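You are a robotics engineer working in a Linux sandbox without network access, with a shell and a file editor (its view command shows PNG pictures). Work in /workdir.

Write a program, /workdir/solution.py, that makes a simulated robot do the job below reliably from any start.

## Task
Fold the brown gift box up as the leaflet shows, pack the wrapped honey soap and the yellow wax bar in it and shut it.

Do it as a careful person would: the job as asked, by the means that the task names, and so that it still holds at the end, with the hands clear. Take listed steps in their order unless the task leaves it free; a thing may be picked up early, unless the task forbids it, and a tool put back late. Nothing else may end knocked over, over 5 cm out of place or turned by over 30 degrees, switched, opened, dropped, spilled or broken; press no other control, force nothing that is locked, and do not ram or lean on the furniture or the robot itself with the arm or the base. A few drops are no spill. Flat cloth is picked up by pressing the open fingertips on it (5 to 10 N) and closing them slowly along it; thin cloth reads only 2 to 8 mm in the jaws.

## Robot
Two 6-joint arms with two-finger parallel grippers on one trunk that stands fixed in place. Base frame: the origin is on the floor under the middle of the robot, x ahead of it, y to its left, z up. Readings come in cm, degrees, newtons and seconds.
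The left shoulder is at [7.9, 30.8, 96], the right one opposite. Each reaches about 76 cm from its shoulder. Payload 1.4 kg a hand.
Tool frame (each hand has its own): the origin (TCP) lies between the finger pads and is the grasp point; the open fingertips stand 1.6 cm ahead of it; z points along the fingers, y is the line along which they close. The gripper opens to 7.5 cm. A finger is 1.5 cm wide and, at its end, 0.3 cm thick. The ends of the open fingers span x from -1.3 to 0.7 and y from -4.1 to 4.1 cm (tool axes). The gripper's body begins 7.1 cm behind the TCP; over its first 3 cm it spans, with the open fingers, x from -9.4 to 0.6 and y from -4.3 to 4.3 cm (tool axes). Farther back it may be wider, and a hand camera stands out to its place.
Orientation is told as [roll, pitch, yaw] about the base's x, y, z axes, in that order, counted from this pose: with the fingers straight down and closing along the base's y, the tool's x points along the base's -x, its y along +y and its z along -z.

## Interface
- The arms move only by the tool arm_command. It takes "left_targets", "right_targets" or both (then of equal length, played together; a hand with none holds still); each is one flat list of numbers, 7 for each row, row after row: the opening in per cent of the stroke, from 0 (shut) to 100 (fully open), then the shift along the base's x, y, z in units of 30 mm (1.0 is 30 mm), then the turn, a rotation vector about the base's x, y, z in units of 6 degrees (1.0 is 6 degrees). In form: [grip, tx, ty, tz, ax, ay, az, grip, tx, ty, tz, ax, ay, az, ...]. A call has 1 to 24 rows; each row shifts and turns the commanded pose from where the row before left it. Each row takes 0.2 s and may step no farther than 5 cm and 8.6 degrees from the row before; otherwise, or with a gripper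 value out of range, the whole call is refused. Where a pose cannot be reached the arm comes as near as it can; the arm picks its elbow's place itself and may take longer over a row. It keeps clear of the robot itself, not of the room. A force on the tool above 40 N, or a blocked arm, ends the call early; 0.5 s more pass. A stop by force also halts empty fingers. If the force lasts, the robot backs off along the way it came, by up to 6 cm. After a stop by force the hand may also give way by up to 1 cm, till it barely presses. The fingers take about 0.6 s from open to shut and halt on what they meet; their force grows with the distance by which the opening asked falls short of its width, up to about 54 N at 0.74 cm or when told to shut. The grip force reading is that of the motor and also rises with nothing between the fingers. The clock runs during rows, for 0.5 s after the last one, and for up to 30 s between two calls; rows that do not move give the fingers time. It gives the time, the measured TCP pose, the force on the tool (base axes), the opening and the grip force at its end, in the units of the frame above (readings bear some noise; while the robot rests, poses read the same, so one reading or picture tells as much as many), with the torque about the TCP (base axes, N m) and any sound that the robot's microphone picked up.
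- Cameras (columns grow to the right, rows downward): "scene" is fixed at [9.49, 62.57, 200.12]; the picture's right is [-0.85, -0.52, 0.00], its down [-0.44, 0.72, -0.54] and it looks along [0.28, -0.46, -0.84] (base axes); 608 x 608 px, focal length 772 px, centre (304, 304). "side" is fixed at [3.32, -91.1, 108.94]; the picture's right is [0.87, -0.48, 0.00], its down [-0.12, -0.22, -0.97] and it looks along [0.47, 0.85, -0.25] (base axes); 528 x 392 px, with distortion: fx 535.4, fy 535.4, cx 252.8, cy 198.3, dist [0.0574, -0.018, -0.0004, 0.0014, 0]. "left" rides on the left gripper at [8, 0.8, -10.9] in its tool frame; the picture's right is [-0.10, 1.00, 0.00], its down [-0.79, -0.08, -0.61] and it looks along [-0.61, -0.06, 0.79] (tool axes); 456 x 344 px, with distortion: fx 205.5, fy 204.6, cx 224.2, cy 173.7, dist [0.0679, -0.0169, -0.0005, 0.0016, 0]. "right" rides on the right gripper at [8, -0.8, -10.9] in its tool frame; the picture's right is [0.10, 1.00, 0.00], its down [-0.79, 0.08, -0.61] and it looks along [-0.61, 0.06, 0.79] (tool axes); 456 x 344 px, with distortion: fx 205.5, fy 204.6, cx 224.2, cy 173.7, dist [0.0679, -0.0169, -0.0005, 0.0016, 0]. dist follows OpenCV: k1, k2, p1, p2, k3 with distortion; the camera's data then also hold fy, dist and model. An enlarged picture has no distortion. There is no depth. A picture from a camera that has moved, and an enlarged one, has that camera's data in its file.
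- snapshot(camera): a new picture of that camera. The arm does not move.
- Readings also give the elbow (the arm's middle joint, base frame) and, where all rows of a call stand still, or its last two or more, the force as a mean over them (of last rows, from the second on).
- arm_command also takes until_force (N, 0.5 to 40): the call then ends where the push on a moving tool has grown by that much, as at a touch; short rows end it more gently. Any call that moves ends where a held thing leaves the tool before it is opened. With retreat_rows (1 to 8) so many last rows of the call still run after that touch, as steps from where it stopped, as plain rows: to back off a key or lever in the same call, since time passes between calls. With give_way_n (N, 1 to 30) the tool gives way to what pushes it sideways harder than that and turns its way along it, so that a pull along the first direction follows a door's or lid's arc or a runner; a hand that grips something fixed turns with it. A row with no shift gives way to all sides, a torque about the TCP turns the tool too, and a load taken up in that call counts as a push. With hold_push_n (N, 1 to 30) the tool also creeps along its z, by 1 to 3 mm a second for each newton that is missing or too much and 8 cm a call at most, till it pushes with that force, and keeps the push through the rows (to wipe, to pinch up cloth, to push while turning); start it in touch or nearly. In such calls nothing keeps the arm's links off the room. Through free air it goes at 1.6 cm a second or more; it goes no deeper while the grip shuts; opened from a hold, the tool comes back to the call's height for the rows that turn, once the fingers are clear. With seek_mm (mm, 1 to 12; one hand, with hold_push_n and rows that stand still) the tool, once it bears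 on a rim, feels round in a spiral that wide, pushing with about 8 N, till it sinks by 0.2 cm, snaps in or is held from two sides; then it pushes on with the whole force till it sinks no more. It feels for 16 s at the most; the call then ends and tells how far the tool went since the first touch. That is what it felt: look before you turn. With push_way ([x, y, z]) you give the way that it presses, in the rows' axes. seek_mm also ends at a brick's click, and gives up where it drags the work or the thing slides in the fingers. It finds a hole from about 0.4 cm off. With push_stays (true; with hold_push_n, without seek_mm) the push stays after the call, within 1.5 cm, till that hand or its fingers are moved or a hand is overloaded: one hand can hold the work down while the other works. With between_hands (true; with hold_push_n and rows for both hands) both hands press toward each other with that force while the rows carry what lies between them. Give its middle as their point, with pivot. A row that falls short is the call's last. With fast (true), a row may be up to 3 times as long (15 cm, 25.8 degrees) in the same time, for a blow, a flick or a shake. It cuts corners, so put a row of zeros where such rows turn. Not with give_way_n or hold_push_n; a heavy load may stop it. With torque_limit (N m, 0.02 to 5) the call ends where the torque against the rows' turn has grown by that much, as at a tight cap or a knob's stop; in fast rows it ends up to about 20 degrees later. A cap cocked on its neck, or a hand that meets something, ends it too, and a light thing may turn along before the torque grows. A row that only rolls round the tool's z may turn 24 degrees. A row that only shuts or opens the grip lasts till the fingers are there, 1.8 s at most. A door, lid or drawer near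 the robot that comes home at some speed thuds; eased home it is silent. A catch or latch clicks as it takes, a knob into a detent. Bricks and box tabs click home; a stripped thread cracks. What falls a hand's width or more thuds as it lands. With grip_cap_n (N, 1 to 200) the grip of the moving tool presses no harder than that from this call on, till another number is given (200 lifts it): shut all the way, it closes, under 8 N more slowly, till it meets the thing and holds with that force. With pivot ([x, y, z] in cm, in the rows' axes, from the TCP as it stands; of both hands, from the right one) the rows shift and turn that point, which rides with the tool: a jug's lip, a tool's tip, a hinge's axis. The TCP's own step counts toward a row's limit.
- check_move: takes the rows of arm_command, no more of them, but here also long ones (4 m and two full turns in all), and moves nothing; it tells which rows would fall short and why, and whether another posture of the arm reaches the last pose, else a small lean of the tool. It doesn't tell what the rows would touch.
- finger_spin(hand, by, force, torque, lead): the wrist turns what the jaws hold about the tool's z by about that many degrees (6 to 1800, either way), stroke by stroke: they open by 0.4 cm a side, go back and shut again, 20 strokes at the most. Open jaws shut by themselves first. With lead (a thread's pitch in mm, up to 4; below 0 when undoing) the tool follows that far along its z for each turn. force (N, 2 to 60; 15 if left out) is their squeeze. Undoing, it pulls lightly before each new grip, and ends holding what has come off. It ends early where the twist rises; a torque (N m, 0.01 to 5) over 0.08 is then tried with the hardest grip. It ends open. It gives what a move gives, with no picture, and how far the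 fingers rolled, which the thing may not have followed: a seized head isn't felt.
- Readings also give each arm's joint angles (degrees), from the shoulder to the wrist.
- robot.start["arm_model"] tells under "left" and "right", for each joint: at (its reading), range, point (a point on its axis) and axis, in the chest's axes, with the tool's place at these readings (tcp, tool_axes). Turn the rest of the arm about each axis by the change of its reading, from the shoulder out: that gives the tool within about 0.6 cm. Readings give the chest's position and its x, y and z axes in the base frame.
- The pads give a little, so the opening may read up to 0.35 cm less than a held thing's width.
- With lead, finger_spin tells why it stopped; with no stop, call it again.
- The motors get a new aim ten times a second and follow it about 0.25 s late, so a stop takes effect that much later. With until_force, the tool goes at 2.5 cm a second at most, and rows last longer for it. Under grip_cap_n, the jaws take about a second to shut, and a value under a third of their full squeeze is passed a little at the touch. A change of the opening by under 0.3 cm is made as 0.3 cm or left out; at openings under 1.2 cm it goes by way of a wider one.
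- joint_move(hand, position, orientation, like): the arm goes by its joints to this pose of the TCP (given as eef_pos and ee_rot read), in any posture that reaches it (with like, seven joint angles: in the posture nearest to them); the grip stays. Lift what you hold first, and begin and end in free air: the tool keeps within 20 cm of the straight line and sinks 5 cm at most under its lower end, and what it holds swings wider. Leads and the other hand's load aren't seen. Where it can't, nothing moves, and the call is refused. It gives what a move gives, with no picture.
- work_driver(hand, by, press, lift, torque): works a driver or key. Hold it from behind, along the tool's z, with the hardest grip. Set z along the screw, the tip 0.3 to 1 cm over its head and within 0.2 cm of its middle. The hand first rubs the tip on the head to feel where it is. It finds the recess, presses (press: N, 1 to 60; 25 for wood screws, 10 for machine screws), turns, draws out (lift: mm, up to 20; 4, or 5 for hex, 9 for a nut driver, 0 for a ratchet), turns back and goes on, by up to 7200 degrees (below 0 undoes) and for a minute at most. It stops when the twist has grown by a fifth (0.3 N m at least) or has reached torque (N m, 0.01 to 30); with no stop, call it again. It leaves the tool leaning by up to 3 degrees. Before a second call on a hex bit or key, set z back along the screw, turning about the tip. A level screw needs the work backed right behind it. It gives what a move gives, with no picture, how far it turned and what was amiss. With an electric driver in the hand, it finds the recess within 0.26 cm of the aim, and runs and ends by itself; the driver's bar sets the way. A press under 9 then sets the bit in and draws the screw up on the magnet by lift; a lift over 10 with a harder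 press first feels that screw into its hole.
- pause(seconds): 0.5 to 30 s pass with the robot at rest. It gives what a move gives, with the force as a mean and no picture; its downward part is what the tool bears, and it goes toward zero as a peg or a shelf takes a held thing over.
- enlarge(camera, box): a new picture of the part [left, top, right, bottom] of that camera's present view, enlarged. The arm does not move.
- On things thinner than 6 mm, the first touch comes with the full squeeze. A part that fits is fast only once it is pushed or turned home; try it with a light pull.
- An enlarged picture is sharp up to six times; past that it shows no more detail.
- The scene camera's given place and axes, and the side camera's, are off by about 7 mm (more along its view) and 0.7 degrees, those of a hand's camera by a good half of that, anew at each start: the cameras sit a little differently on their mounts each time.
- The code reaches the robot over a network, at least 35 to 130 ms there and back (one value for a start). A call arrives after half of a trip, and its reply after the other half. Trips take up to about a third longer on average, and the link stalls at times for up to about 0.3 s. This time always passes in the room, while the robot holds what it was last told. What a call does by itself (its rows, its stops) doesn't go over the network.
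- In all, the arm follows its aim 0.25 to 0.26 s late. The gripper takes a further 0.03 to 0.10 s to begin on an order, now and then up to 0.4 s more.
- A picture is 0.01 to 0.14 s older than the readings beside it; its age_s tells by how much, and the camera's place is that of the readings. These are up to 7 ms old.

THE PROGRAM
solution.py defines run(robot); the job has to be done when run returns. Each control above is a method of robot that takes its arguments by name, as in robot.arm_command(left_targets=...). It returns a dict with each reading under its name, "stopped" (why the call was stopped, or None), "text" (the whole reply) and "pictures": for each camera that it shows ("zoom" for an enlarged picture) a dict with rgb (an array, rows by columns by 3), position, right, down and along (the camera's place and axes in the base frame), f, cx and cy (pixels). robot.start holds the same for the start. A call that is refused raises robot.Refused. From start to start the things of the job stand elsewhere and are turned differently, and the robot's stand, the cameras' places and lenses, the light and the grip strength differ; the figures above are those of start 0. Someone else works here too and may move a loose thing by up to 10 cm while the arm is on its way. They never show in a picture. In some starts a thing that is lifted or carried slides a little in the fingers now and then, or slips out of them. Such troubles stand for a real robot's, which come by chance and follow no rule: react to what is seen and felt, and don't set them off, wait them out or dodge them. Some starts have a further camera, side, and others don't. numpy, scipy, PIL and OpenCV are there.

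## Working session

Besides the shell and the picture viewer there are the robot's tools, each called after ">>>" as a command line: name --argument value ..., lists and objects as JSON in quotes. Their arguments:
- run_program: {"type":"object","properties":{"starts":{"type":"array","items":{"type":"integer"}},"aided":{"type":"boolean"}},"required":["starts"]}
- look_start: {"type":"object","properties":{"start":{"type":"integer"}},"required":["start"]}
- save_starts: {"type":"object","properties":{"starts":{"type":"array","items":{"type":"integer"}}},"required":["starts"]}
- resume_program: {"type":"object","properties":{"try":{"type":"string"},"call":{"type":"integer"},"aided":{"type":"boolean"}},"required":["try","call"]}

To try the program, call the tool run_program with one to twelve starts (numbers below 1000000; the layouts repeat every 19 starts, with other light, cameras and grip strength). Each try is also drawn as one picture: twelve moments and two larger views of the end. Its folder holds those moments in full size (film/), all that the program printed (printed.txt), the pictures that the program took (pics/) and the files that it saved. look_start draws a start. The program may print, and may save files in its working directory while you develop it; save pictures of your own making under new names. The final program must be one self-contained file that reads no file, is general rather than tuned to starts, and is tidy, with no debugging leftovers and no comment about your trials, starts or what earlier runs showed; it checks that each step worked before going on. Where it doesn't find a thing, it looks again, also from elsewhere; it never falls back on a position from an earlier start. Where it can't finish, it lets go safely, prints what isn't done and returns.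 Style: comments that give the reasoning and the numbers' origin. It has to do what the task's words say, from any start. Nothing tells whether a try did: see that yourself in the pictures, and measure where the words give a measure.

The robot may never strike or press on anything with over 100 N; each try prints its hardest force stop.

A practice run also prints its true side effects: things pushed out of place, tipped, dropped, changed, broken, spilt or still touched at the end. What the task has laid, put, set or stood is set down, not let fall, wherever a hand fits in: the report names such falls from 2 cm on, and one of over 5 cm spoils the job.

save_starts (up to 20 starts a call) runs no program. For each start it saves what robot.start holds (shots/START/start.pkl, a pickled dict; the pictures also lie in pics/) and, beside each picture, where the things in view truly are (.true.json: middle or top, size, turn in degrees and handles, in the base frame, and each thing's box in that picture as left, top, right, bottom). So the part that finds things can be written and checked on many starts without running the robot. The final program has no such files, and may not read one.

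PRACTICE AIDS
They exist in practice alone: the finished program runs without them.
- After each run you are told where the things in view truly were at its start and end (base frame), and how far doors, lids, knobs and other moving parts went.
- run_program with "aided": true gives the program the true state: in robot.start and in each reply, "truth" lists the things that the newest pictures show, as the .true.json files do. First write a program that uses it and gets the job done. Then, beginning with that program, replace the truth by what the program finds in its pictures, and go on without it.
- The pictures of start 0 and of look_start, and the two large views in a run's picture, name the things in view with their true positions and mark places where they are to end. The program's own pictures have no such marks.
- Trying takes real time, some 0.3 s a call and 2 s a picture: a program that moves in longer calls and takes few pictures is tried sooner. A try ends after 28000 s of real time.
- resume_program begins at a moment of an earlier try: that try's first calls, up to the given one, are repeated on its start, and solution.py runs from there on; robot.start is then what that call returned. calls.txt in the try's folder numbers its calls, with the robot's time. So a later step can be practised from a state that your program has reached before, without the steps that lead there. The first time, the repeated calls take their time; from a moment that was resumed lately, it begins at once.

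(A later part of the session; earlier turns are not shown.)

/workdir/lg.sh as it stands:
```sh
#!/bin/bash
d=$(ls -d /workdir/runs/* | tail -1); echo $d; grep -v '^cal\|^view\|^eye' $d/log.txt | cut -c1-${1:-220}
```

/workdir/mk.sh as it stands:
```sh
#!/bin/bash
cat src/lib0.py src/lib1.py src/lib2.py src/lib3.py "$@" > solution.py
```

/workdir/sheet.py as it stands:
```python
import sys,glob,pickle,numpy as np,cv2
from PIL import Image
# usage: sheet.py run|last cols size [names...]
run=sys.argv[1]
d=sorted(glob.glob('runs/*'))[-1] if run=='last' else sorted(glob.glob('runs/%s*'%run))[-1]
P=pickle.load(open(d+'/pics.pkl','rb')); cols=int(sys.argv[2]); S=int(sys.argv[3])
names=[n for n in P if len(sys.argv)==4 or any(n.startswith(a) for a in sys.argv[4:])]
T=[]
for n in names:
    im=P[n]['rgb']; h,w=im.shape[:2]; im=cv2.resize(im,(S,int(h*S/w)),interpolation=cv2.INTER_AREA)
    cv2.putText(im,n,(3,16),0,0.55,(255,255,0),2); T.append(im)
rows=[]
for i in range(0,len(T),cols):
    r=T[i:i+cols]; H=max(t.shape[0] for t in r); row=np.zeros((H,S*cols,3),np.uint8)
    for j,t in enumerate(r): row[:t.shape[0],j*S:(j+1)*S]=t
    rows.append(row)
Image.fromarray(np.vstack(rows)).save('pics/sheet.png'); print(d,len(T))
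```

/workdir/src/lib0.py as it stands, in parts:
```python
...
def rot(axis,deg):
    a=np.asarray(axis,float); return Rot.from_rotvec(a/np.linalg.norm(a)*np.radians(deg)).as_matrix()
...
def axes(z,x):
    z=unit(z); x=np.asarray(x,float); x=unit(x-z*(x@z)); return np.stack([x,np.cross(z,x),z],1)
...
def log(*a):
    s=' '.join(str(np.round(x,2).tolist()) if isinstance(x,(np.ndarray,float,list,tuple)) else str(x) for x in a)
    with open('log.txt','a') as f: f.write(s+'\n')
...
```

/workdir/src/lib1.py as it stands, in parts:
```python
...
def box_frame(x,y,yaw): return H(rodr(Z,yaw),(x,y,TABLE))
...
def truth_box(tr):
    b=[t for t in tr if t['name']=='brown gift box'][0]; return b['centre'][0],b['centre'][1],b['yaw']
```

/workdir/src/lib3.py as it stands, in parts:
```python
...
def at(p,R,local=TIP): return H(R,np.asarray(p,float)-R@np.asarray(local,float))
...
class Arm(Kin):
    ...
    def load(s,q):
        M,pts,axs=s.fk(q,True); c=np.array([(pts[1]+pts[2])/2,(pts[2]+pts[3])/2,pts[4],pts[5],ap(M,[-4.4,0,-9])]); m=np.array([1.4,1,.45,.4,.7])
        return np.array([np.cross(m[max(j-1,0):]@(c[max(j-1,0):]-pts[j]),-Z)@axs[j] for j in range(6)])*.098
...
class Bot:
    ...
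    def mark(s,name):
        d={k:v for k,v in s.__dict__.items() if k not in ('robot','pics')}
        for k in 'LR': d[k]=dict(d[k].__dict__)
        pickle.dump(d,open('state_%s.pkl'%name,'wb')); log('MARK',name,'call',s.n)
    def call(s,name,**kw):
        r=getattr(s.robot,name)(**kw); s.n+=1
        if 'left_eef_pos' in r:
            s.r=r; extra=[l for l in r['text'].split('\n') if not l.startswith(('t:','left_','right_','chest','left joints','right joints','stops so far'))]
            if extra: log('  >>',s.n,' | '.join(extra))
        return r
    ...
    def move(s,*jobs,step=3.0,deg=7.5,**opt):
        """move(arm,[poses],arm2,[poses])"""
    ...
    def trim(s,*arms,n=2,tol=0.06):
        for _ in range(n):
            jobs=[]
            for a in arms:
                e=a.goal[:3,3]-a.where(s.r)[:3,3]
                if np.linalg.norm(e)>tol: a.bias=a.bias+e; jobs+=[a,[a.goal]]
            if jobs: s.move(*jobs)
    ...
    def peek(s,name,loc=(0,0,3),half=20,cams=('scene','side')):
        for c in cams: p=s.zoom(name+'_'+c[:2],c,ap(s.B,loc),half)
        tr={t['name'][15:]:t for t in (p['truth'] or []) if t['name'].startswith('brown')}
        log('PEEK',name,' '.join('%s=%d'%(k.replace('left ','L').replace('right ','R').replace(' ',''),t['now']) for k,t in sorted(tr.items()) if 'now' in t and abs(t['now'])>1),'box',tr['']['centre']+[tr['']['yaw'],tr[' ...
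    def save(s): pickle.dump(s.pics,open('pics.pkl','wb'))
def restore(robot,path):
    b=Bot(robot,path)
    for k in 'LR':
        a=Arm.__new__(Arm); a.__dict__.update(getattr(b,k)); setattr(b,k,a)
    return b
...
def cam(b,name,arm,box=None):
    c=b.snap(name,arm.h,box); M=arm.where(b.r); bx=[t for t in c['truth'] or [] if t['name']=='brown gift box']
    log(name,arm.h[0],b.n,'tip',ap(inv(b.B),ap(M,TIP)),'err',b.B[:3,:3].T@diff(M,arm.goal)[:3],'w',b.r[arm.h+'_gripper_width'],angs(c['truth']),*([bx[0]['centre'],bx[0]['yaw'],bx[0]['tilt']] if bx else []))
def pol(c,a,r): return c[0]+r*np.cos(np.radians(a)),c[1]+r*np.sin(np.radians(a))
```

View /workdir/pics/sheet.png

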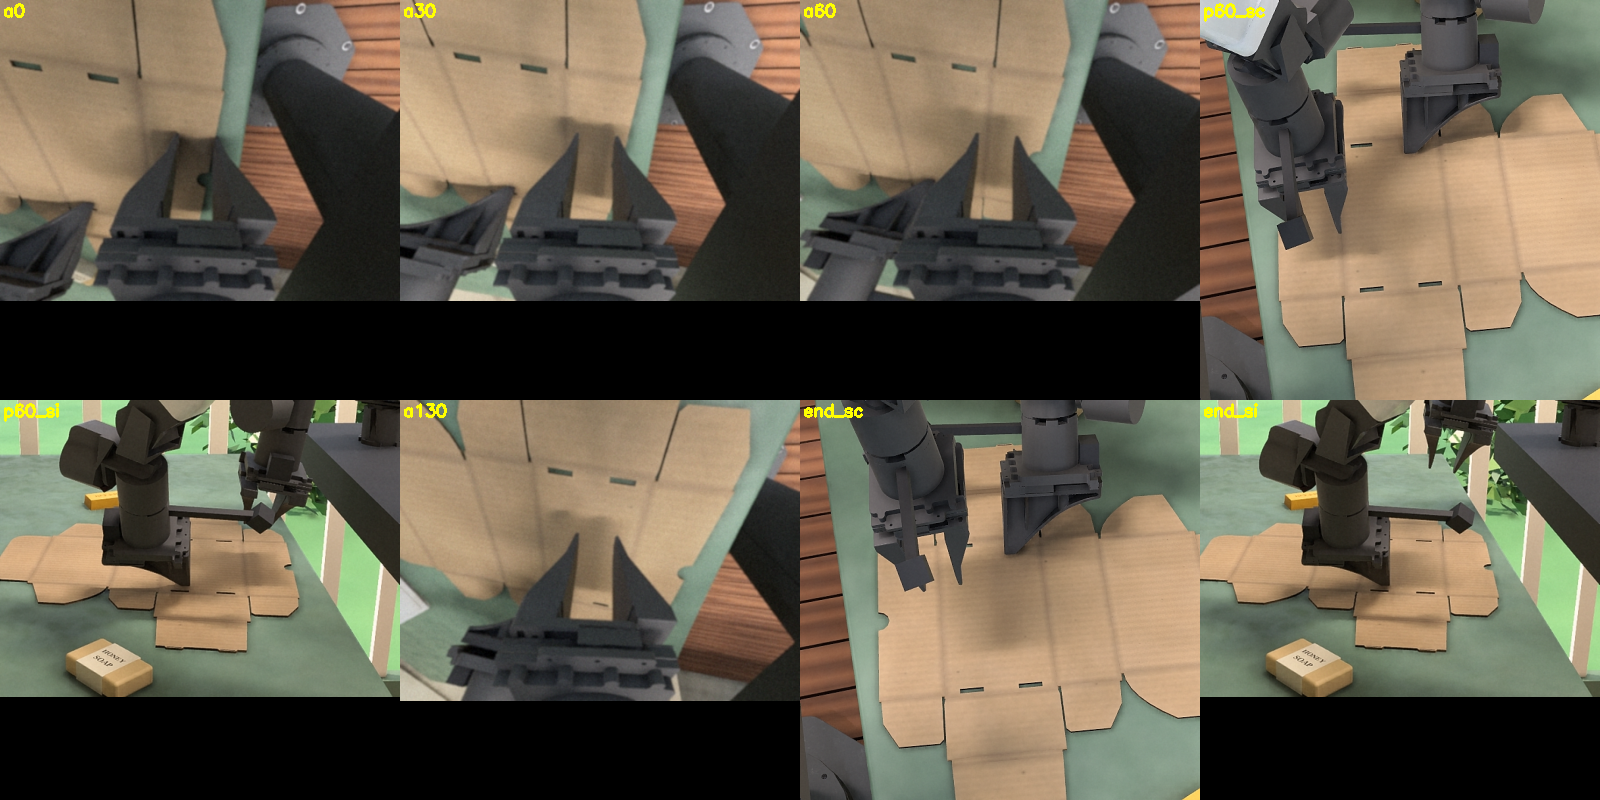

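```bash
cd /workdir; python3 - <<'E'
import pickle
s=pickle.load(open('shots/1/start.pkl','rb')); print(s['arm_model']['left']['range'], s['arm_model']['left']['point'],s['arm_model']['left']['at'])
E
cat > exp/e7.py <<'E'
def run(robot):
    b=restore(robot,'/workdir/runs/009_start1/state_cal.pkl'); B=b.B; L,R=b.L,b.R
    try:
        def fin(v,w,lean,wd=7.5,u=4,sg=1):
            Rr=axes(rot(U,lean)@-W,U); y=Rr[:,1]; s=sg*np.sign(y[1])
            return B@at((u,v,w),Rr,(0.05,s*(wd/2),1.6))
        b.move(R,[fin(-4.5,10,0),fin(-4.5,1,2)]); b.trim(R); cam(b,'above',R)
        b.move(R,[fin(-4.5,-2.5,2)],step=.4); cam(b,'press',R)
        b.move(R,[(None,0)]*5,grip_cap_n=8); cam(b,'sq',R); log(b.r['right_grip_force'])
        for a in (10,20,30):
            b.move(R,[fin(-4.5,-2.5,-a,wd=7.3)],deg=2); cam(b,'a%d'%a,R); log(b.r['right_grip_force'])
        b.peek('p30')
        b.move(R,[(None,100)]*4); cam(b,'open',R)
        b.move(R,[fin(-4.5,12,-20)],step=1); cam(b,'free',R); b.peek('end')
    finally: b.save()
E
./mk.sh exp/cal.py exp/e7.py
```

```text
[[-148.0, 173.0], [-88.0, 118.0], [0.0, 0.0], [2.0, 175.0], [-88.0, 88.0], [2.0, 178.0], [-118.0, 118.0]] [[6.0, 30.0, -4.09], [7.84, 30.78, 0.0], [7.84, 30.78, 0.0], [10.68, 31.98, 26.22], [33.71, 41.77, 23.04], [37.33, 43.31, 15.63], [33.68, 41.79, 12.11]] [-23.01, 6.7, 0.0, 104.31, 69.09, 90.53, -22.88]
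```

>>> resume_program --try "009_start1" --call 36 --aided true

```text
start 1: the program ran to its end; ended at 75 s after 22 calls; force stops 0; side effects: none; picture: runs/017_start1/film.png
truly, at the start (base frame, cm): brown gift box middle [35.6, -8.9, 74.1], turned -98.0 degrees; wrapped honey soap middle [48.4, 18.2, 75.0], turned 131.0 degrees; brown gift box inside top [36.0, -9.0, 74.3], turned -98.0 degrees; yellow wax bar middle [48.1, -35.0, 74.8], turned -161.0 degrees; brown gift box right inner wall middle [33.0, -28.2, 74.1], turned to 0.0 degrees (shut 90.0, open 0.0); brown gift box left inner wall middle [38.2, 10.3, 74.1], turned to 0.0 degrees (shut 90.0, open 0.0); brown gift box right wall top middle [33.4, -24.8, 74.1], turned to 0.0 degrees (shut 90.0, open 0.0); brown gift box left wall top middle [37.7, 6.9, 74.1], turned to 0.0 degrees (shut 90.0, open 0.0); brown gift box right outer wall middle [33.9, -21.3, 74.1], turned to -0.0 degrees (shut 90.0, open 0.0); brown gift box left front ear middle [28.8, 3.5, 74.1], turned to -0.0 degrees (shut 90.0, open 0.0); brown gift box right front ear middle [25.7, -19.1, 74.1], turned to -0.0 degrees (shut 90.0, open 0.0); brown gift box right back ear middle [42.4, -21.3, 74.1], turned to 0.0 degrees (shut 90.0, open 0.0); brown gift box left outer wall middle [37.3, 3.5, 74.1], turned to -0.0 degrees (shut 90.0, open 0.0)
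truly, at the end (base frame, cm): brown gift box middle [35.1, -8.9, 74.2], turned -98.0 degrees; wrapped honey soap middle [48.4, 18.2, 75.0], turned 131.0 degrees; brown gift box inside top [35.5, -9.0, 74.3], turned -98.0 degrees; yellow wax bar middle [48.1, -35.0, 74.8], turned -161.0 degrees; brown gift box front wall middle [26.7, -7.7, 74.6], turned to 7.4 degrees (shut 90.0, open 0.0); brown gift box right front ear middle [25.2, -19.0, 74.5], turned to 0.0 degrees (shut 90.0, open 0.0); brown gift box right outer wall middle [33.4, -21.3, 74.2], turned to 0.0 degrees (shut 90.0, open 0.0); brown gift box right wall top middle [32.9, -24.7, 74.2], turned to -0.0 degrees (shut 90.0, open 0.0); brown gift box left front ear middle [28.4, 3.5, 74.5], turned to 0.0 degrees (shut 90.0, open 0.0); brown gift box back wall middle [43.6, -10.1, 74.2], turned to -0.0 degrees (shut 90.0, open 0.0); brown gift box right inner wall middle [32.4, -28.1, 74.2], turned to -0.0 degrees (shut 90.0, open 0.0); brown gift box right back ear middle [41.9, -21.3, 74.2], turned to 0.0 degrees (shut 90.0, open 0.0); brown gift box left outer wall middle [36.8, 3.5, 74.2], turned to 0.1 degrees (shut 90.0, open 0.0); brown gift box left wall top middle [37.3, 6.9, 74.2], turned to -0.0 degrees (shut 90.0, open 0.0); brown gift box left back ear middle [45.0, 1.2, 74.2], turned to -0.0 degrees (shut 90.0, open 0.0); brown gift box left inner wall middle [37.8, 10.3, 74.2], turned to -0.0 degrees (shut 90.0, open 0.0)
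truly, parts that move: brown gift box right inner wall turns from 90 (shut) to 0 (open) degrees: 0 at the start, 0 to 0 on the way, -0 at the end; brown gift box left inner wall turns from 90 (shut) to 0 (open) degrees: 0 at the start, 0 to 0 on the way, -0 at the end; brown gift box right wall top turns from 90 (shut) to 0 (open) degrees: 0 at the start, 0 to 0 on the way, -0 at the end; brown gift box left wall top turns from 90 (shut) to 0 (open) degrees: 0 at the start, 0 to 0 on the way, -0 at the end; brown gift box right outer wall turns from 90 (shut) to 0 (open) degrees: -0 at the start, -0 to 0.1 on the way, 0 at the end; brown gift box left front ear turns from 90 (shut) to 0 (open) degrees: -0 at the start, -0 to -0 on the way, 0 at the end; brown gift box right front ear turns from 90 (shut) to 0 (open) degrees: -0 at the start, -0 to -0 on the way, 0 at the end; brown gift box right back ear turns from 90 (shut) to 0 (open) degrees: 0 at the start, 0 to 0 on the way, 0 at the end
```

```bash
cd /workdir; ./lg.sh; python3 sheet.py last 4 400 press sq a10 a20 a30 p30 end_si
```

```text
/workdir/runs/017_start1
above r 40 tip [3.9, -8.17, 0.92] err [-0.1, 0.08, 0.05] w 7.51  [35.6, -8.9, 74.1] -98.0 0
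press r 42 tip [3.91, -8.23, 0.07] err [-0.1, 0.01, 2.7] w 7.48  [35.6, -8.9, 74.1] -98.0 0
sq r 44 tip [3.96, -8.22, 0.08] err [-0.07, 0.03, 2.71] w 6.97  [35.4, -8.9, 74.1] -98.0 0
5.8
a10 r 46 tip [3.92, -8.15, 0.74] err [-0.13, -0.08, 2.61] w 6.94 front=12 [35.5, -8.9, 74.1] -98.0 0
5.3
a20 r 48 tip [3.87, -7.9, 1.38] err [-0.17, 0.01, 2.64] w 6.87 front=24 [35.5, -8.9, 74.1] -98.0 0
4.3
a30 r 50 tip [3.75, -7.31, 1.74] err [-0.27, 0.33, 2.42] w 5.68 front=7 [35.2, -8.9, 74.2] -98.0 0
0.1
PEEK p30 frontwall=7 box [35.2, -8.9, 74.1, -98.0, 0.0]
open r 54 tip [3.69, -8.13, 2.23] err [-0.32, -0.43, 2.89] w 7.45 front=7 [35.1, -8.8, 74.1] -98.0 0
free r 56 tip [3.83, -8.04, 13.14] err [-0.19, -0.01, -0.14] w 7.51 front=7 [35.1, -8.9, 74.2] -98.0 0
PEEK end frontwall=7 box [35.1, -8.9, 74.2, -98.0, 0.0]
runs/017_start1 8
```

View /workdir/pics/sheet.png

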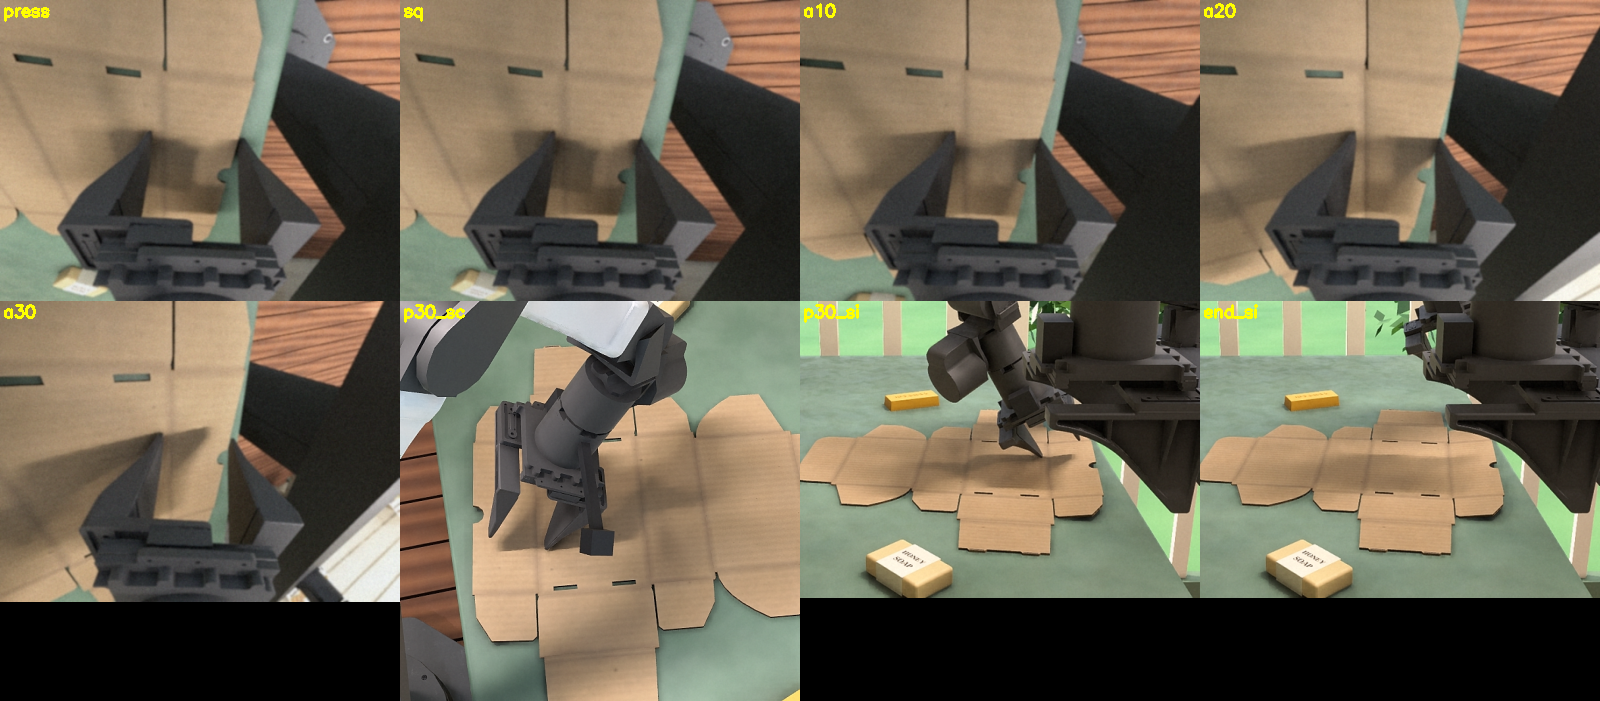

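```bash
cd /workdir; cat > exp/e8.py <<'E'
def run(robot):
    b=restore(robot,'/workdir/runs/009_start1/state_cal.pkl'); B=b.B; L,R=b.L,b.R
    try:
        def fin(v,w,lean,wd=7.5,u=4,sg=1):
            Rr=axes(rot(U,lean)@-W,U); y=Rr[:,1]; s=sg*np.sign(y[1])
            return b.B@at((u,v,w),Rr,(0.05,s*(wd/2),1.6))
        for k in range(4):
            b.move(R,[fin(-4.5,8,0),fin(-4.5,1,2)],step=1.5); b.trim(R)
            b.move(R,[fin(-4.5,-3,2)],step=.4)
            b.move(R,[(None,0)]*5,grip_cap_n=11); cam(b,'%dsq'%k,R); log(b.r['right_grip_force'])
            for a in (15,30):
                b.move(R,[fin(-4.5,-3,-a,wd=b.r['right_gripper_width']+.2)],deg=2); cam(b,'%da%d'%(k,a),R); log(b.r['right_grip_force'])
            b.peek('p%d'%k,cams=('side',),half=14)
            w=b.r['right_gripper_width']
            b.move(R,[(fin(-4.5,-3,2,wd=w),0)],deg=3)
            b.move(R,[(fin(-4.5,0,2),100)],step=.6)
            b.move(R,[fin(-4.5,9,0)],step=1.5); cam(b,'%dfree'%k,R)
            c=b.pics['%dfree'%k]; b.B=box_frame(*truth_box(c['truth']))
    finally: b.save()
E
./mk.sh exp/cal.py exp/e8.py
```

```text
(no output)
```

>>> resume_program --try "009_start1" --call 36 --aided true

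```text
start 1: the program ran to its end; ended at 147 s after 59 calls; force stops 2, the hardest at 40 N; side effects: none; picture: runs/018_start1/film.png
truly, at the start (base frame, cm): brown gift box middle [35.6, -8.9, 74.1], turned -98.0 degrees; wrapped honey soap middle [48.4, 18.2, 75.0], turned 131.0 degrees; brown gift box inside top [36.0, -9.0, 74.3], turned -98.0 degrees; yellow wax bar middle [48.1, -35.0, 74.8], turned -161.0 degrees; brown gift box right inner wall middle [33.0, -28.2, 74.1], turned to 0.0 degrees (shut 90.0, open 0.0); brown gift box left inner wall middle [38.2, 10.3, 74.1], turned to 0.0 degrees (shut 90.0, open 0.0); brown gift box right wall top middle [33.4, -24.8, 74.1], turned to 0.0 degrees (shut 90.0, open 0.0); brown gift box left wall top middle [37.7, 6.9, 74.1], turned to 0.0 degrees (shut 90.0, open 0.0); brown gift box right outer wall middle [33.9, -21.3, 74.1], turned to -0.0 degrees (shut 90.0, open 0.0); brown gift box left front ear middle [28.8, 3.5, 74.1], turned to -0.0 degrees (shut 90.0, open 0.0); brown gift box right front ear middle [25.7, -19.1, 74.1], turned to -0.0 degrees (shut 90.0, open 0.0); brown gift box right back ear middle [42.4, -21.3, 74.1], turned to 0.0 degrees (shut 90.0, open 0.0); brown gift box left outer wall middle [37.3, 3.5, 74.1], turned to -0.0 degrees (shut 90.0, open 0.0)
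truly, at the end (base frame, cm): brown gift box middle [35.1, -8.6, 74.2], turned -98.0 degrees; wrapped honey soap middle [48.4, 18.2, 75.0], turned 131.0 degrees; brown gift box inside top [35.5, -8.6, 74.3], turned -98.0 degrees; yellow wax bar middle [48.1, -35.0, 74.8], turned -161.0 degrees; brown gift box front wall middle [26.8, -7.5, 75.0], turned to 16.3 degrees (shut 90.0, open 0.0); brown gift box right front ear middle [25.4, -18.8, 75.0], turned to 0.1 degrees (shut 90.0, open 0.0); brown gift box right outer wall middle [33.5, -21.0, 74.2], turned to 0.2 degrees (shut 90.0, open 0.0); brown gift box left front ear middle [28.4, 3.8, 75.0], turned to 0.0 degrees (shut 90.0, open 0.0); brown gift box right wall top middle [33.0, -24.4, 74.2], turned to -0.0 degrees (shut 90.0, open 0.0); brown gift box back wall middle [43.6, -9.7, 74.2], turned to -0.0 degrees (shut 90.0, open 0.0); brown gift box right inner wall middle [32.5, -27.8, 74.2], turned to -0.0 degrees (shut 90.0, open 0.0); brown gift box right back ear middle [41.9, -21.0, 74.2], turned to 0.1 degrees (shut 90.0, open 0.0); brown gift box left outer wall middle [36.8, 3.8, 74.2], turned to 0.3 degrees (shut 90.0, open 0.0); brown gift box left wall top middle [37.3, 7.2, 74.2], turned to -0.1 degrees (shut 90.0, open 0.0); brown gift box left back ear middle [45.0, 1.6, 74.2], turned to 0.2 degrees (shut 90.0, open 0.0); brown gift box left inner wall middle [37.7, 10.6, 74.2], turned to -0.1 degrees (shut 90.0, open 0.0)
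truly, parts that move: brown gift box right inner wall turns from 90 (shut) to 0 (open) degrees: 0 at the start, 0 to 0 on the way, -0 at the end; brown gift box left inner wall turns from 90 (shut) to 0 (open) degrees: 0 at the start, -0.1 to 0 on the way, -0.1 at the end; brown gift box right wall top turns from 90 (shut) to 0 (open) degrees: 0 at the start, 0 to 0 on the way, -0 at the end; brown gift box left wall top turns from 90 (shut) to 0 (open) degrees: 0 at the start, -0.1 to 0 on the way, -0.1 at the end; brown gift box right outer wall turns from 90 (shut) to 0 (open) degrees: -0 at the start, -0 to 0.6 on the way, 0.2 at the end; brown gift box left front ear turns from 90 (shut) to 0 (open) degrees: -0 at the start, -0 to -0 on the way, 0 at the end; brown gift box right front ear turns from 90 (shut) to 0 (open) degrees: -0 at the start, -0 to 0.1 on the way, 0.1 at the end; brown gift box right back ear turns from 90 (shut) to 0 (open) degrees: 0 at the start, 0 to 0.1 on the way, 0.1 at the end
```

```bash
cd /workdir; ./lg.sh; python3 sheet.py last 4 400 p
```

```text
/workdir/runs/018_start1
0sq r 41 tip [4.09, -8.46, 0.04] err [0.04, -0.21, 3.16] w 6.94  [35.3, -8.8, 74.1] -98.0 0
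11.9
0a15 r 43 tip [4.04, -8.31, 1.05] err [-0.01, -0.36, 3.13] w 6.63 front=19 [35.3, -8.9, 74.1] -98.0 0
9.6
  >> 44 stopped in row 8 (right hand): the force on the tool passed its limit at 40 N (the readings are from after the stop); the commanded pose is now the measured one
0a30 r 45 tip [4.33, -8.41, 2.16] err [0.0, 0.0, 0.0] w 6.15 front=9 [35.4, -8.9, 74.2] -98.0 0
0.0
PEEK p0 frontwall=8 box [35.4, -8.9, 74.2, -98.0, 0.0]
0free r 50 tip [3.88, -7.94, 8.32] err [-0.1, 0.28, -0.68] w 7.51 front=7 [33.9, -8.5, 74.2] -98.0 0
1sq r 56 tip [3.84, -8.49, 0.05] err [-0.17, -0.25, 3.18] w 6.46 front=7 [33.7, -8.5, 74.2] -98.0 0
11.6
1a15 r 58 tip [3.76, -8.29, 1.02] err [-0.24, -0.58, 3.16] w 6.36 front=25 [33.7, -8.5, 74.1] -98.0 0
6.7
1a30 r 60 tip [3.81, -8.0, 1.78] err [-0.18, -0.64, 3.13] w 5.92 front=40 [33.9, -8.5, 74.1] -98.0 0
8.7
PEEK p1 frontwall=39 box [33.9, -8.5, 74.1, -98.0, 0.0]
1free r 65 tip [3.94, -8.17, 8.91] err [-0.04, 0.05, -0.08] w 7.51 front=12 [34.5, -8.5, 74.2] -97.0 0
2sq r 71 tip [3.92, -8.54, 0.02] err [-0.08, -0.3, 3.15] w 6.83 front=12 [34.1, -8.5, 74.2] -98.0 0
7.7
2a15 r 73 tip [3.87, -8.39, 0.97] err [-0.14, -0.51, 3.07] w 6.49 front=30 [34.1, -8.5, 74.1] -98.0 0
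11.1
2a30 r 75 tip [3.84, -8.09, 1.77] err [-0.15, -0.69, 3.09] w 5.81 front=44 [34.3, -8.5, 74.1] -98.0 0
11.8
PEEK p2 frontwall=43 box [34.3, -8.5, 74.1, -98.0, 0.0]
2free r 80 tip [4.16, -8.3, 8.59] err [0.17, -0.08, -0.41] w 7.51 front=14 [35.2, -8.6, 74.2] -97.0 0
3sq r 86 tip [4.02, -8.42, 0.05] err [-0.0, -0.18, 3.18] w 6.83 front=14 [34.8, -8.5, 74.1] -98.0 0
6.8
3a15 r 88 tip [3.95, -8.22, 1.0] err [-0.07, -0.35, 3.09] w 6.6 front=33 [34.8, -8.5, 74.1] -98.0 0
9.0
3a30 r 90 tip [3.95, -8.0, 1.77] err [-0.05, -0.54, 3.07] w 5.92 front=49 [34.9, -8.5, 74.1] -98.0 0
4.1
PEEK p3 frontwall=48 box [34.9, -8.5, 74.1, -98.0, 0.0]
  >> 93 stopped in row 2 (right hand): the force on the tool passed its limit at 40 N (the readings are from after the stop); the commanded pose is now the measured one
3free r 95 tip [3.87, -7.8, 8.56] err [-0.12, 0.42, -0.44] w 7.48 front=16 [35.1, -8.6, 74.2] -98.0 0
runs/018_start1 4
```

```bash
cd /workdir; cat > exp/e8.py <<'E'
def run(robot):
    b=restore(robot,'/workdir/runs/009_start1/state_cal.pkl'); B=b.B; L,R=b.L,b.R
    try:
        def fin(v,w,lean,wd=7.5,u=4,sg=1):
            Rr=axes(rot(U,lean)@-W,U); y=Rr[:,1]; s=sg*np.sign(y[1])
            return b.B@at((u,v,w),Rr,(0.05,s*(wd/2),1.6))
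        for k in range(4):
            b.move(R,[fin(-4.5,8,0),fin(-4.5,1,2)],step=1.5); b.trim(R)
            b.move(R,[fin(-4.5,-2.3,2)],step=.4)
            b.move(R,[(None,0)]*5,grip_cap_n=8); cam(b,'%dsq'%k,R); log(b.r['right_grip_force'],b.r['right_contact_force'])
            for a in (15,30):
                b.move(R,[fin(-4.5,-2.3,-a,wd=b.r['right_gripper_width']+.2)],deg=2); cam(b,'%da%d'%(k,a),R); log(b.r['right_grip_force'],b.r['right_contact_force'])
            b.peek('p%d'%k,cams=('side',),half=14)
            w=b.r['right_gripper_width']
            b.move(R,[(fin(-4.5,.3,-30),100),fin(-4.5,.3,-30),fin(-4.5,9,-30)],step=.8)
            b.move(R,[fin(-4.5,9,0)],step=1.5); cam(b,'%dfree'%k,R)
            c=b.pics['%dfree'%k]; b.B=box_frame(*truth_box(c['truth'])); b.mark('r%d'%k)
    finally: b.save()
E
./mk.sh exp/cal.py exp/e8.py
```

```text
(no output)
```

>>> resume_program --try "009_start1" --call 36 --aided true

```text
start 1: the program ran to its end; ended at 143 s after 55 calls; force stops 0; side effects: none; picture: runs/019_start1/film.png
truly, at the start (base frame, cm): brown gift box middle [35.6, -8.9, 74.1], turned -98.0 degrees; wrapped honey soap middle [48.4, 18.2, 75.0], turned 131.0 degrees; brown gift box inside top [36.0, -9.0, 74.3], turned -98.0 degrees; yellow wax bar middle [48.1, -35.0, 74.8], turned -161.0 degrees; brown gift box right inner wall middle [33.0, -28.2, 74.1], turned to 0.0 degrees (shut 90.0, open 0.0); brown gift box left inner wall middle [38.2, 10.3, 74.1], turned to 0.0 degrees (shut 90.0, open 0.0); brown gift box right wall top middle [33.4, -24.8, 74.1], turned to 0.0 degrees (shut 90.0, open 0.0); brown gift box left wall top middle [37.7, 6.9, 74.1], turned to 0.0 degrees (shut 90.0, open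 0.0); brown gift box right outer wall middle [33.9, -21.3, 74.1], turned to -0.0 degrees (shut 90.0, open 0.0); brown gift box left front ear middle [28.8, 3.5, 74.1], turned to -0.0 degrees (shut 90.0, open 0.0); brown gift box right front ear middle [25.7, -19.1, 74.1], turned to -0.0 degrees (shut 90.0, open 0.0); brown gift box right back ear middle [42.4, -21.3, 74.1], turned to 0.0 degrees (shut 90.0, open 0.0); brown gift box left outer wall middle [37.3, 3.5, 74.1], turned to -0.0 degrees (shut 90.0, open 0.0)
truly, at the end (base frame, cm): brown gift box middle [35.3, -9.0, 74.2], turned -98.0 degrees; wrapped honey soap middle [48.4, 18.2, 75.0], turned 131.0 degrees; brown gift box inside top [35.7, -9.0, 74.3], turned -98.0 degrees; yellow wax bar middle [48.1, -35.0, 74.8], turned -161.0 degrees; brown gift box front wall middle [27.1, -7.8, 75.3], turned to 22.4 degrees (shut 90.0, open 0.0); brown gift box right front ear middle [25.6, -19.1, 75.3], turned to 0.0 degrees (shut 90.0, open 0.0); brown gift box right outer wall middle [33.5, -21.3, 74.2], turned to 0.4 degrees (shut 90.0, open 0.0); brown gift box right wall top middle [33.0, -24.8, 74.2], turned to -0.1 degrees (shut 90.0, open 0.0); brown gift box left front ear middle [28.8, 3.5, 75.3], turned to -0.0 degrees (shut 90.0, open 0.0); brown gift box back wall middle [43.8, -10.2, 74.2], turned to -0.0 degrees (shut 90.0, open 0.0); brown gift box right inner wall middle [32.6, -28.2, 74.2], turned to -0.0 degrees (shut 90.0, open 0.0); brown gift box right back ear middle [42.0, -21.4, 74.2], turned to 0.2 degrees (shut 90.0, open 0.0); brown gift box left outer wall middle [37.1, 3.4, 74.2], turned to 0.1 degrees (shut 90.0, open 0.0); brown gift box left wall top middle [37.6, 6.9, 74.2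], turned to -0.0 degrees (shut 90.0, open 0.0); brown gift box left back ear middle [45.3, 1.1, 74.2], turned to 0.1 degrees (shut 90.0, open 0.0); brown gift box left inner wall middle [38.1, 10.3, 74.2], turned to -0.0 degrees (shut 90.0, open 0.0)
truly, parts that move: brown gift box right inner wall turns from 90 (shut) to 0 (open) degrees: 0 at the start, 0 to 0 on the way, -0 at the end; brown gift box left inner wall turns from 90 (shut) to 0 (open) degrees: 0 at the start, 0 to 0 on the way, -0 at the end; brown gift box right wall top turns from 90 (shut) to 0 (open) degrees: 0 at the start, -0.1 to 0 on the way, -0.1 at the end; brown gift box left wall top turns from 90 (shut) to 0 (open) degrees: 0 at the start, -0.1 to 0 on the way, -0 at the end; brown gift box right outer wall turns from 90 (shut) to 0 (open) degrees: -0 at the start, -0 to 0.4 on the way, 0.4 at the end; brown gift box left front ear turns from 90 (shut) to 0 (open) degrees: -0 at the start, -0 to -0 on the way, -0 at the end; brown gift box right front ear turns from 90 (shut) to 0 (open) degrees: -0 at the start, -0 to -0 on the way, 0 at the end; brown gift box right back ear turns from 90 (shut) to 0 (open) degrees: 0 at the start, 0 to 0.2 on the way, 0.2 at the end
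```

```bash
cd /workdir; ./lg.sh; python3 sheet.py last 4 400 p
```

```text
/workdir/runs/019_start1
0sq r 41 tip [4.07, -8.35, 0.05] err [0.03, -0.1, 2.48] w 7.28  [35.5, -8.9, 74.1] -98.0 0
5.6 [-2.8, -1.7, 24.4]
0a15 r 43 tip [4.04, -8.03, 1.03] err [-0.01, 0.05, 2.37] w 6.83 front=17 [35.5, -8.9, 74.1] -98.0 0
9.3 [-1.8, 0.8, 16.9]
0a30 r 45 tip [3.8, -7.5, 1.63] err [-0.22, 0.03, 2.18] w 5.27 front=9 [35.5, -8.9, 74.2] -98.0 0
0.0 [4.7, 1.9, 10.7]
PEEK p0 frontwall=8 box [35.4, -8.9, 74.2, -98.0, 0.0]
0free r 49 tip [4.03, -8.3, 8.63] err [0.02, -0.05, -0.37] w 7.45 front=9 [35.3, -8.9, 74.2] -98.0 0
MARK r0 call 49
1sq r 55 tip [3.91, -8.24, 0.04] err [-0.11, 0.01, 2.47] w 7.24 front=9 [35.2, -8.9, 74.1] -98.0 0
5.4 [-3.8, -1.4, 21.9]
1a15 r 57 tip [3.79, -8.0, 1.05] err [-0.25, 0.08, 2.39] w 6.36 front=26 [35.4, -8.9, 74.1] -98.0 0
8.5 [-3.8, 0.1, 15.9]
1a30 r 59 tip [3.87, -7.7, 1.88] err [-0.15, -0.34, 2.53] w 5.85 front=37 [35.6, -8.9, 74.1] -98.0 0
10.9 [-2.6, -0.5, 12.7]
PEEK p1 frontwall=36 box [35.6, -8.9, 74.1, -98.0, 0.0]
1free r 63 tip [3.88, -8.12, 8.74] err [-0.13, 0.13, -0.26] w 7.51 front=13 [35.5, -9.0, 74.2] -98.0 0
MARK r1 call 63
2sq r 69 tip [3.81, -8.19, 0.08] err [-0.21, 0.06, 2.51] w 6.97 front=13 [35.2, -9.0, 74.1] -98.0 0
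5.8 [-3.6, -3.5, 19.8]
2a15 r 71 tip [3.73, -8.17, 1.07] err [-0.3, -0.21, 2.44] w 5.88 front=30 [35.5, -8.9, 74.1] -98.0 0
5.0 [2.0, 2.6, 13.2]
2a30 r 73 tip [3.79, -7.82, 1.98] err [-0.23, -0.65, 2.73] w 5.54 front=48 [35.5, -8.9, 74.1] -98.0 0
13.4 [-4.7, -1.7, 11.8]
PEEK p2 frontwall=47 box [35.5, -8.9, 74.1, -98.0, 0.0]
2free r 77 tip [3.8, -8.23, 8.96] err [-0.22, 0.02, -0.04] w 7.51 front=19 [35.5, -9.0, 74.2] -98.0 0
MARK r2 call 77
3sq r 83 tip [3.95, -8.36, 0.07] err [-0.09, -0.12, 2.49] w 6.6 front=19 [35.1, -8.9, 74.1] -98.0 0
5.3 [-1.7, -0.3, 23.1]
3a15 r 85 tip [3.92, -8.2, 1.0] err [-0.11, -0.41, 2.42] w 5.98 front=38 [35.2, -8.9, 74.1] -98.0 0
5.5 [-1.5, 0.7, 16.3]
3a30 r 87 tip [3.93, -7.86, 1.8] err [-0.1, -0.65, 2.54] w 5.64 front=53 [35.3, -8.9, 74.1] -98.0 0
5.3 [-5.1, -1.0, 11.9]
PEEK p3 frontwall=53 box [35.3, -8.9, 74.1, -98.0, 0.0]
3free r 91 tip [4.03, -8.35, 8.62] err [0.02, -0.1, -0.38] w 7.45 front=22 [35.3, -9.0, 74.2] -98.0 0
MARK r3 call 91
runs/019_start1 4
```

```bash
cd /workdir; cat > exp/e9.py <<'E'
def run(robot):
    b=restore(robot,'/workdir/runs/019_start1/state_r3.pkl'); B=b.B; L,R=b.L,b.R
    try:
        hold=lambda z:B@at((-1,2,T+z),axes(rot(V,-50)@-W,-V))
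        def fin(v,w,lean,wd=3,u=3.5):
            Rr=axes(rot(V,15)@rot(U,lean)@-W,U); y=Rr[:,1]; s=-np.sign(y[1])
            return B@at((u,v,w),Rr,(0.05,s*(wd/2),1.6))
        def arc(a,r): return -5.4-r*np.cos(np.radians(a)),.14+r*np.sin(np.radians(a))
        b.move(R,[(fin(-13,8,15,wd=7.4),100),fin(-13,1,15,wd=7.4)],grip_cap_n=200)
        b.move(L,[(hold(12),0),hold(1)]); b.move(L,[hold(-2.3)],step=.4)
        f=lambda v,w,l=15:fin(v,w,l,wd=7.4)
        b.move(R,[f(-10.5,.7)]+[f(*arc(a,r)) for a,r in ((15,4.4),(30,4),(45,4),(60,4),(75,4.5))],step=.4); cam(b,'a75',R)
        b.move(R,[(fin(*arc(75,4.5),15,wd=3),40)],step=.5)
        def test(a,t=0):
            b.move(R,[fin(*arc(k,4.5),15) for k in range(80,a+1,10)],step=.5); cam(b,'a%d'%a,R)
            if t: b.call('pause',seconds=t); cam(b,'held',R)
            b.peek('p%d'%a,cams=('side',),half=14)
            b.move(R,[fin(*arc(k,4.5),15) for k in range(a,59,-10)]+[fin(*arc(50,4.5),15),fin(-12,3,15)],step=.6); cam(b,'f%d'%a,R)
        test(100); test(100,20); test(130); test(160); test(180); test(180,20)
        b.call('pause',seconds=20); cam(b,'late',R)
    finally: b.save()
E
./mk.sh exp/cal.py exp/e9.py
```

```text
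(no output)
```

>>> resume_program --try "019_start1" --call 91 --aided true

```text
start 1: the program ran to its end; ended at 292 s after 48 calls; force stops 0; side effects: gate box is still touched; picture: runs/020_start1/film.png
truly, at the start (base frame, cm): brown gift box middle [35.6, -8.9, 74.1], turned -98.0 degrees; wrapped honey soap middle [48.4, 18.2, 75.0], turned 131.0 degrees; brown gift box inside top [36.0, -9.0, 74.3], turned -98.0 degrees; yellow wax bar middle [48.1, -35.0, 74.8], turned -161.0 degrees; brown gift box right inner wall middle [33.0, -28.2, 74.1], turned to 0.0 degrees (shut 90.0, open 0.0); brown gift box left inner wall middle [38.2, 10.3, 74.1], turned to 0.0 degrees (shut 90.0, open 0.0); brown gift box right wall top middle [33.4, -24.8, 74.1], turned to 0.0 degrees (shut 90.0, open 0.0); brown gift box left wall top middle [37.7, 6.9, 74.1], turned to 0.0 degrees (shut 90.0, open 0.0); brown gift box right outer wall middle [33.9, -21.3, 74.1], turned to -0.0 degrees (shut 90.0, open 0.0); brown gift box left front ear middle [28.8, 3.5, 74.1], turned to -0.0 degrees (shut 90.0, open 0.0); brown gift box right front ear middle [25.7, -19.1, 74.1], turned to -0.0 degrees (shut 90.0, open 0.0); brown gift box right back ear middle [42.4, -21.3, 74.1], turned to 0.0 degrees (shut 90.0, open 0.0); brown gift box left outer wall middle [37.3, 3.5, 74.1], turned to -0.0 degrees (shut 90.0, open 0.0)
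truly, at the end (base frame, cm): brown gift box middle [36.7, -9.6, 74.1], turned -93.0 degrees; wrapped honey soap middle [48.4, 18.2, 75.0], turned 131.0 degrees; brown gift box inside top [37.1, -9.6, 74.3], turned -93.0 degrees; yellow wax bar middle [48.1, -35.0, 74.8], turned -161.0 degrees; brown gift box front wall middle [28.5, -9.2, 75.4], turned to 23.9 degrees (shut 90.0, open 0.0); brown gift box back wall middle [45.3, -10.0, 74.1], turned to 0.0 degrees (shut 90.0, open 0.0); brown gift box right front ear middle [28.1, -20.6, 75.4], turned to 0.0 degrees (shut 90.0, open 0.0); brown gift box left outer wall middle [37.3, 2.9, 74.2], turned to 0.3 degrees (shut 90.0, open 0.0); brown gift box left back ear middle [45.6, 1.4, 74.2], turned to 0.2 degrees (shut 90.0, open 0.0); brown gift box right outer wall middle [36.2, -22.1, 74.2], turned to 0.1 degrees (shut 90.0, open 0.0); brown gift box right back ear middle [44.6, -21.3, 74.2], turned to 0.2 degrees (shut 90.0, open 0.0); brown gift box left front ear middle [29.1, 2.1, 75.4], turned to -0.0 degrees (shut 90.0, open 0.0); brown gift box left wall top middle [37.4, 6.4, 74.2], turned to -0.1 degrees (shut 90.0, open 0.0); brown gift box lid middle [53.6, -10.4, 74.1], turned to -0.0 degrees (shut 90.0, open 0.0); brown gift box left lid wing middle [54.1, 0.1, 74.2], turned to 0.1 degrees (shut 90.0, open 0.0); brown gift box right wall top middle [36.0, -25.6, 74.2], turned to -0.1 degrees (shut 90.0, open 0.0)
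truly, parts that move: brown gift box right inner wall turns from 90 (shut) to 0 (open) degrees: 0 at the start, -0.1 to 0 on the way, -0.1 at the end; brown gift box left inner wall turns from 90 (shut) to 0 (open) degrees: 0 at the start, 0 to 0 on the way, -0 at the end; brown gift box right wall top turns from 90 (shut) to 0 (open) degrees: 0 at the start, -0.1 to 0 on the way, -0.1 at the end; brown gift box left wall top turns from 90 (shut) to 0 (open) degrees: 0 at the start, -0.1 to 0 on the way, -0.1 at the end; brown gift box right outer wall turns from 90 (shut) to 0 (open) degrees: -0 at the start, -0 to 0.4 on the way, 0.1 at the end; brown gift box left front ear turns from 90 (shut) to 0 (open) degrees: -0 at the start, -0 to -0 on the way, -0 at the end; brown gift box right front ear turns from 90 (shut) to 0 (open) degrees: -0 at the start, -0 to -0 on the way, 0 at the end; brown gift box right back ear turns from 90 (shut) to 0 (open) degrees: 0 at the start, 0 to 0.2 on the way, 0.2 at the end
```

```bash
cd /workdir; ./lg.sh; python3 sheet.py last 4 400 p
```

```text
/workdir/runs/020_start1
a75 r 96 tip [4.36, -4.85, 4.31] err [0.8, -1.77, -1.14] w 7.48 back=3 front=44 [35.8, -9.4, 74.4] -96.0 3
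a100 r 99 tip [4.84, -5.78, 3.75] err [1.26, -2.48, -1.18] w 3.06 front=49 [36.7, -9.6, 74.2] -92.0 1
PEEK p100 frontwall=48 box [36.7, -9.6, 74.2, -92.0, 1.0]
f100 r 102 tip [3.51, -10.78, 3.16] err [-0.01, -0.22, -0.24] w 3.03 front=24 [36.7, -9.6, 74.1] -93.0 0
a100 r 104 tip [3.57, -3.28, 4.79] err [0.06, -0.11, -0.19] w 3.03 front=24 [36.7, -9.6, 74.1] -93.0 0
held r 106 tip [3.54, -3.21, 4.81] err [0.03, -0.05, -0.16] w 3.03 front=24 [36.7, -9.6, 74.1] -93.0 0
PEEK p100 frontwall=24 box [36.7, -9.6, 74.1, -93.0, 0.0]
f100 r 109 tip [3.59, -10.72, 3.03] err [0.06, -0.16, -0.36] w 3.03 front=24 [36.7, -9.6, 74.1] -93.0 0
a130 r 111 tip [3.63, -1.4, 3.82] err [0.11, -0.34, -0.16] w 3.03 front=24 [36.7, -9.6, 74.1] -93.0 0
PEEK p130 frontwall=24 box [36.7, -9.6, 74.1, -93.0, 0.0]
f130 r 114 tip [3.43, -10.75, 3.08] err [-0.09, -0.18, -0.32] w 3.03 front=24 [36.7, -9.6, 74.1] -93.0 0
a160 r 117 tip [3.61, 0.05, 1.9] err [0.09, -0.23, -0.18] w 3.03 front=24 [36.7, -9.6, 74.1] -93.0 0
PEEK p160 frontwall=24 box [36.7, -9.6, 74.1, -93.0, 0.0]
f160 r 121 tip [3.58, -10.75, 3.05] err [0.05, -0.18, -0.34] w 3.03 front=24 [36.7, -9.6, 74.1] -93.0 0
a180 r 124 tip [3.47, 0.42, 0.86] err [-0.05, -0.13, 0.32] w 3.03 front=24 [36.7, -9.6, 74.1] -93.0 0
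PEEK p180 frontwall=24 box [36.7, -9.6, 74.1, -93.0, 0.0]
f180 r 128 tip [3.41, -10.75, 2.94] err [-0.11, -0.18, -0.46] w 3.03 front=24 [36.7, -9.6, 74.1] -93.0 0
a180 r 131 tip [3.49, 0.48, 0.84] err [-0.03, -0.06, 0.31] w 3.03 front=24 [36.7, -9.6, 74.1] -93.0 0
held r 133 tip [3.49, 0.52, 0.84] err [-0.02, -0.03, 0.3] w 3.03 front=24 [36.7, -9.6, 74.1] -93.0 0
PEEK p180 frontwall=24 box [36.7, -9.6, 74.1, -93.0, 0.0]
f180 r 137 tip [3.47, -10.63, 3.02] err [-0.05, -0.07, -0.37] w 3.03 front=24 [36.7, -9.6, 74.1] -93.0 0
late r 139 tip [3.5, -10.65, 3.01] err [-0.02, -0.09, -0.38] w 3.03 front=24 [36.7, -9.6, 74.1] -93.0 0
runs/020_start1 4
```

```bash
cd /workdir; cat > exp/e10.py <<'E'
def run(robot):
    b=restore(robot,'/workdir/runs/009_start1/state_cal.pkl'); B=b.B; L,R=b.L,b.R
    try:
        def fin(u,w,lean,wd=7.5,v=-8.2,sg=1):
            Rr=axes(rot(V,lean)@-W,-V); y=Rr[:,1]; s=sg*np.sign(y[0])
            return B@at((u,v,w),Rr,(0.05,s*(wd/2),1.6))
        b.move(R,[fin(6.8,8,0,sg=-1),fin(6.8,1,2,sg=-1)],step=2); b.trim(R)
        b.move(R,[fin(6.8,-2,2,sg=-1)],step=.4)
        b.move(R,[(None,0)]*5,grip_cap_n=6)
        b.move(R,[fin(6.8,-2,-25,wd=7.2,sg=-1)],deg=2); cam(b,'t',R)
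        b.move(R,[(fin(6.8,.3,-25,sg=-1),100),fin(6.8,.3,-25,sg=-1),fin(6.8,9,-25,sg=-1)],step=.8,grip_cap_n=200); cam(b,'t0',R)
        b.move(R,[fin(18,6,45)])
        hold=lambda z:B@at((1.5,-6.5,T+z),axes(rot(V,-50)@-W,-V))
        b.move(L,[(hold(12),0),hold(1)]); b.move(L,[hold(-2.3)],step=.4)
        b.move(R,[fin(15,0.3,45)],step=1); b.trim(R)
        b.move(R,[fin(13,0.2,45),fin(12.5,1.5,45),fin(11,3,45),fin(10,3.5,45)],step=.4); cam(b,'s',R)
        arc=lambda a,r:pol((9,.14),a,r)
        b.move(R,[(fin(*arc(70,4),30,wd=7.4),100)],step=.4)
        def test(a,t=0):
            b.move(R,[fin(*arc(k,4),30,wd=7.4) for k in range(70,a+1,10)],step=.5); b.trim(R,n=3); cam(b,'a%d'%a,R); log('bias',B[:3,:3].T@R.bias)
            if t: b.call('pause',seconds=t); cam(b,'held',R)
            b.peek('p%d'%a,cams=('side',),half=14); R.bias*=0
            b.move(R,[fin(*arc(k,4.2),30,wd=7.4) for k in range(a,39,-10)]+[fin(15,2,30,wd=7.4)],step=.6); cam(b,'f%d'%a,R)
        b.mark('ear'); test(90); test(90,20); test(120); test(140)
    finally: b.save()
E
./mk.sh exp/cal.py exp/e10.py
```

```text
(no output)
```

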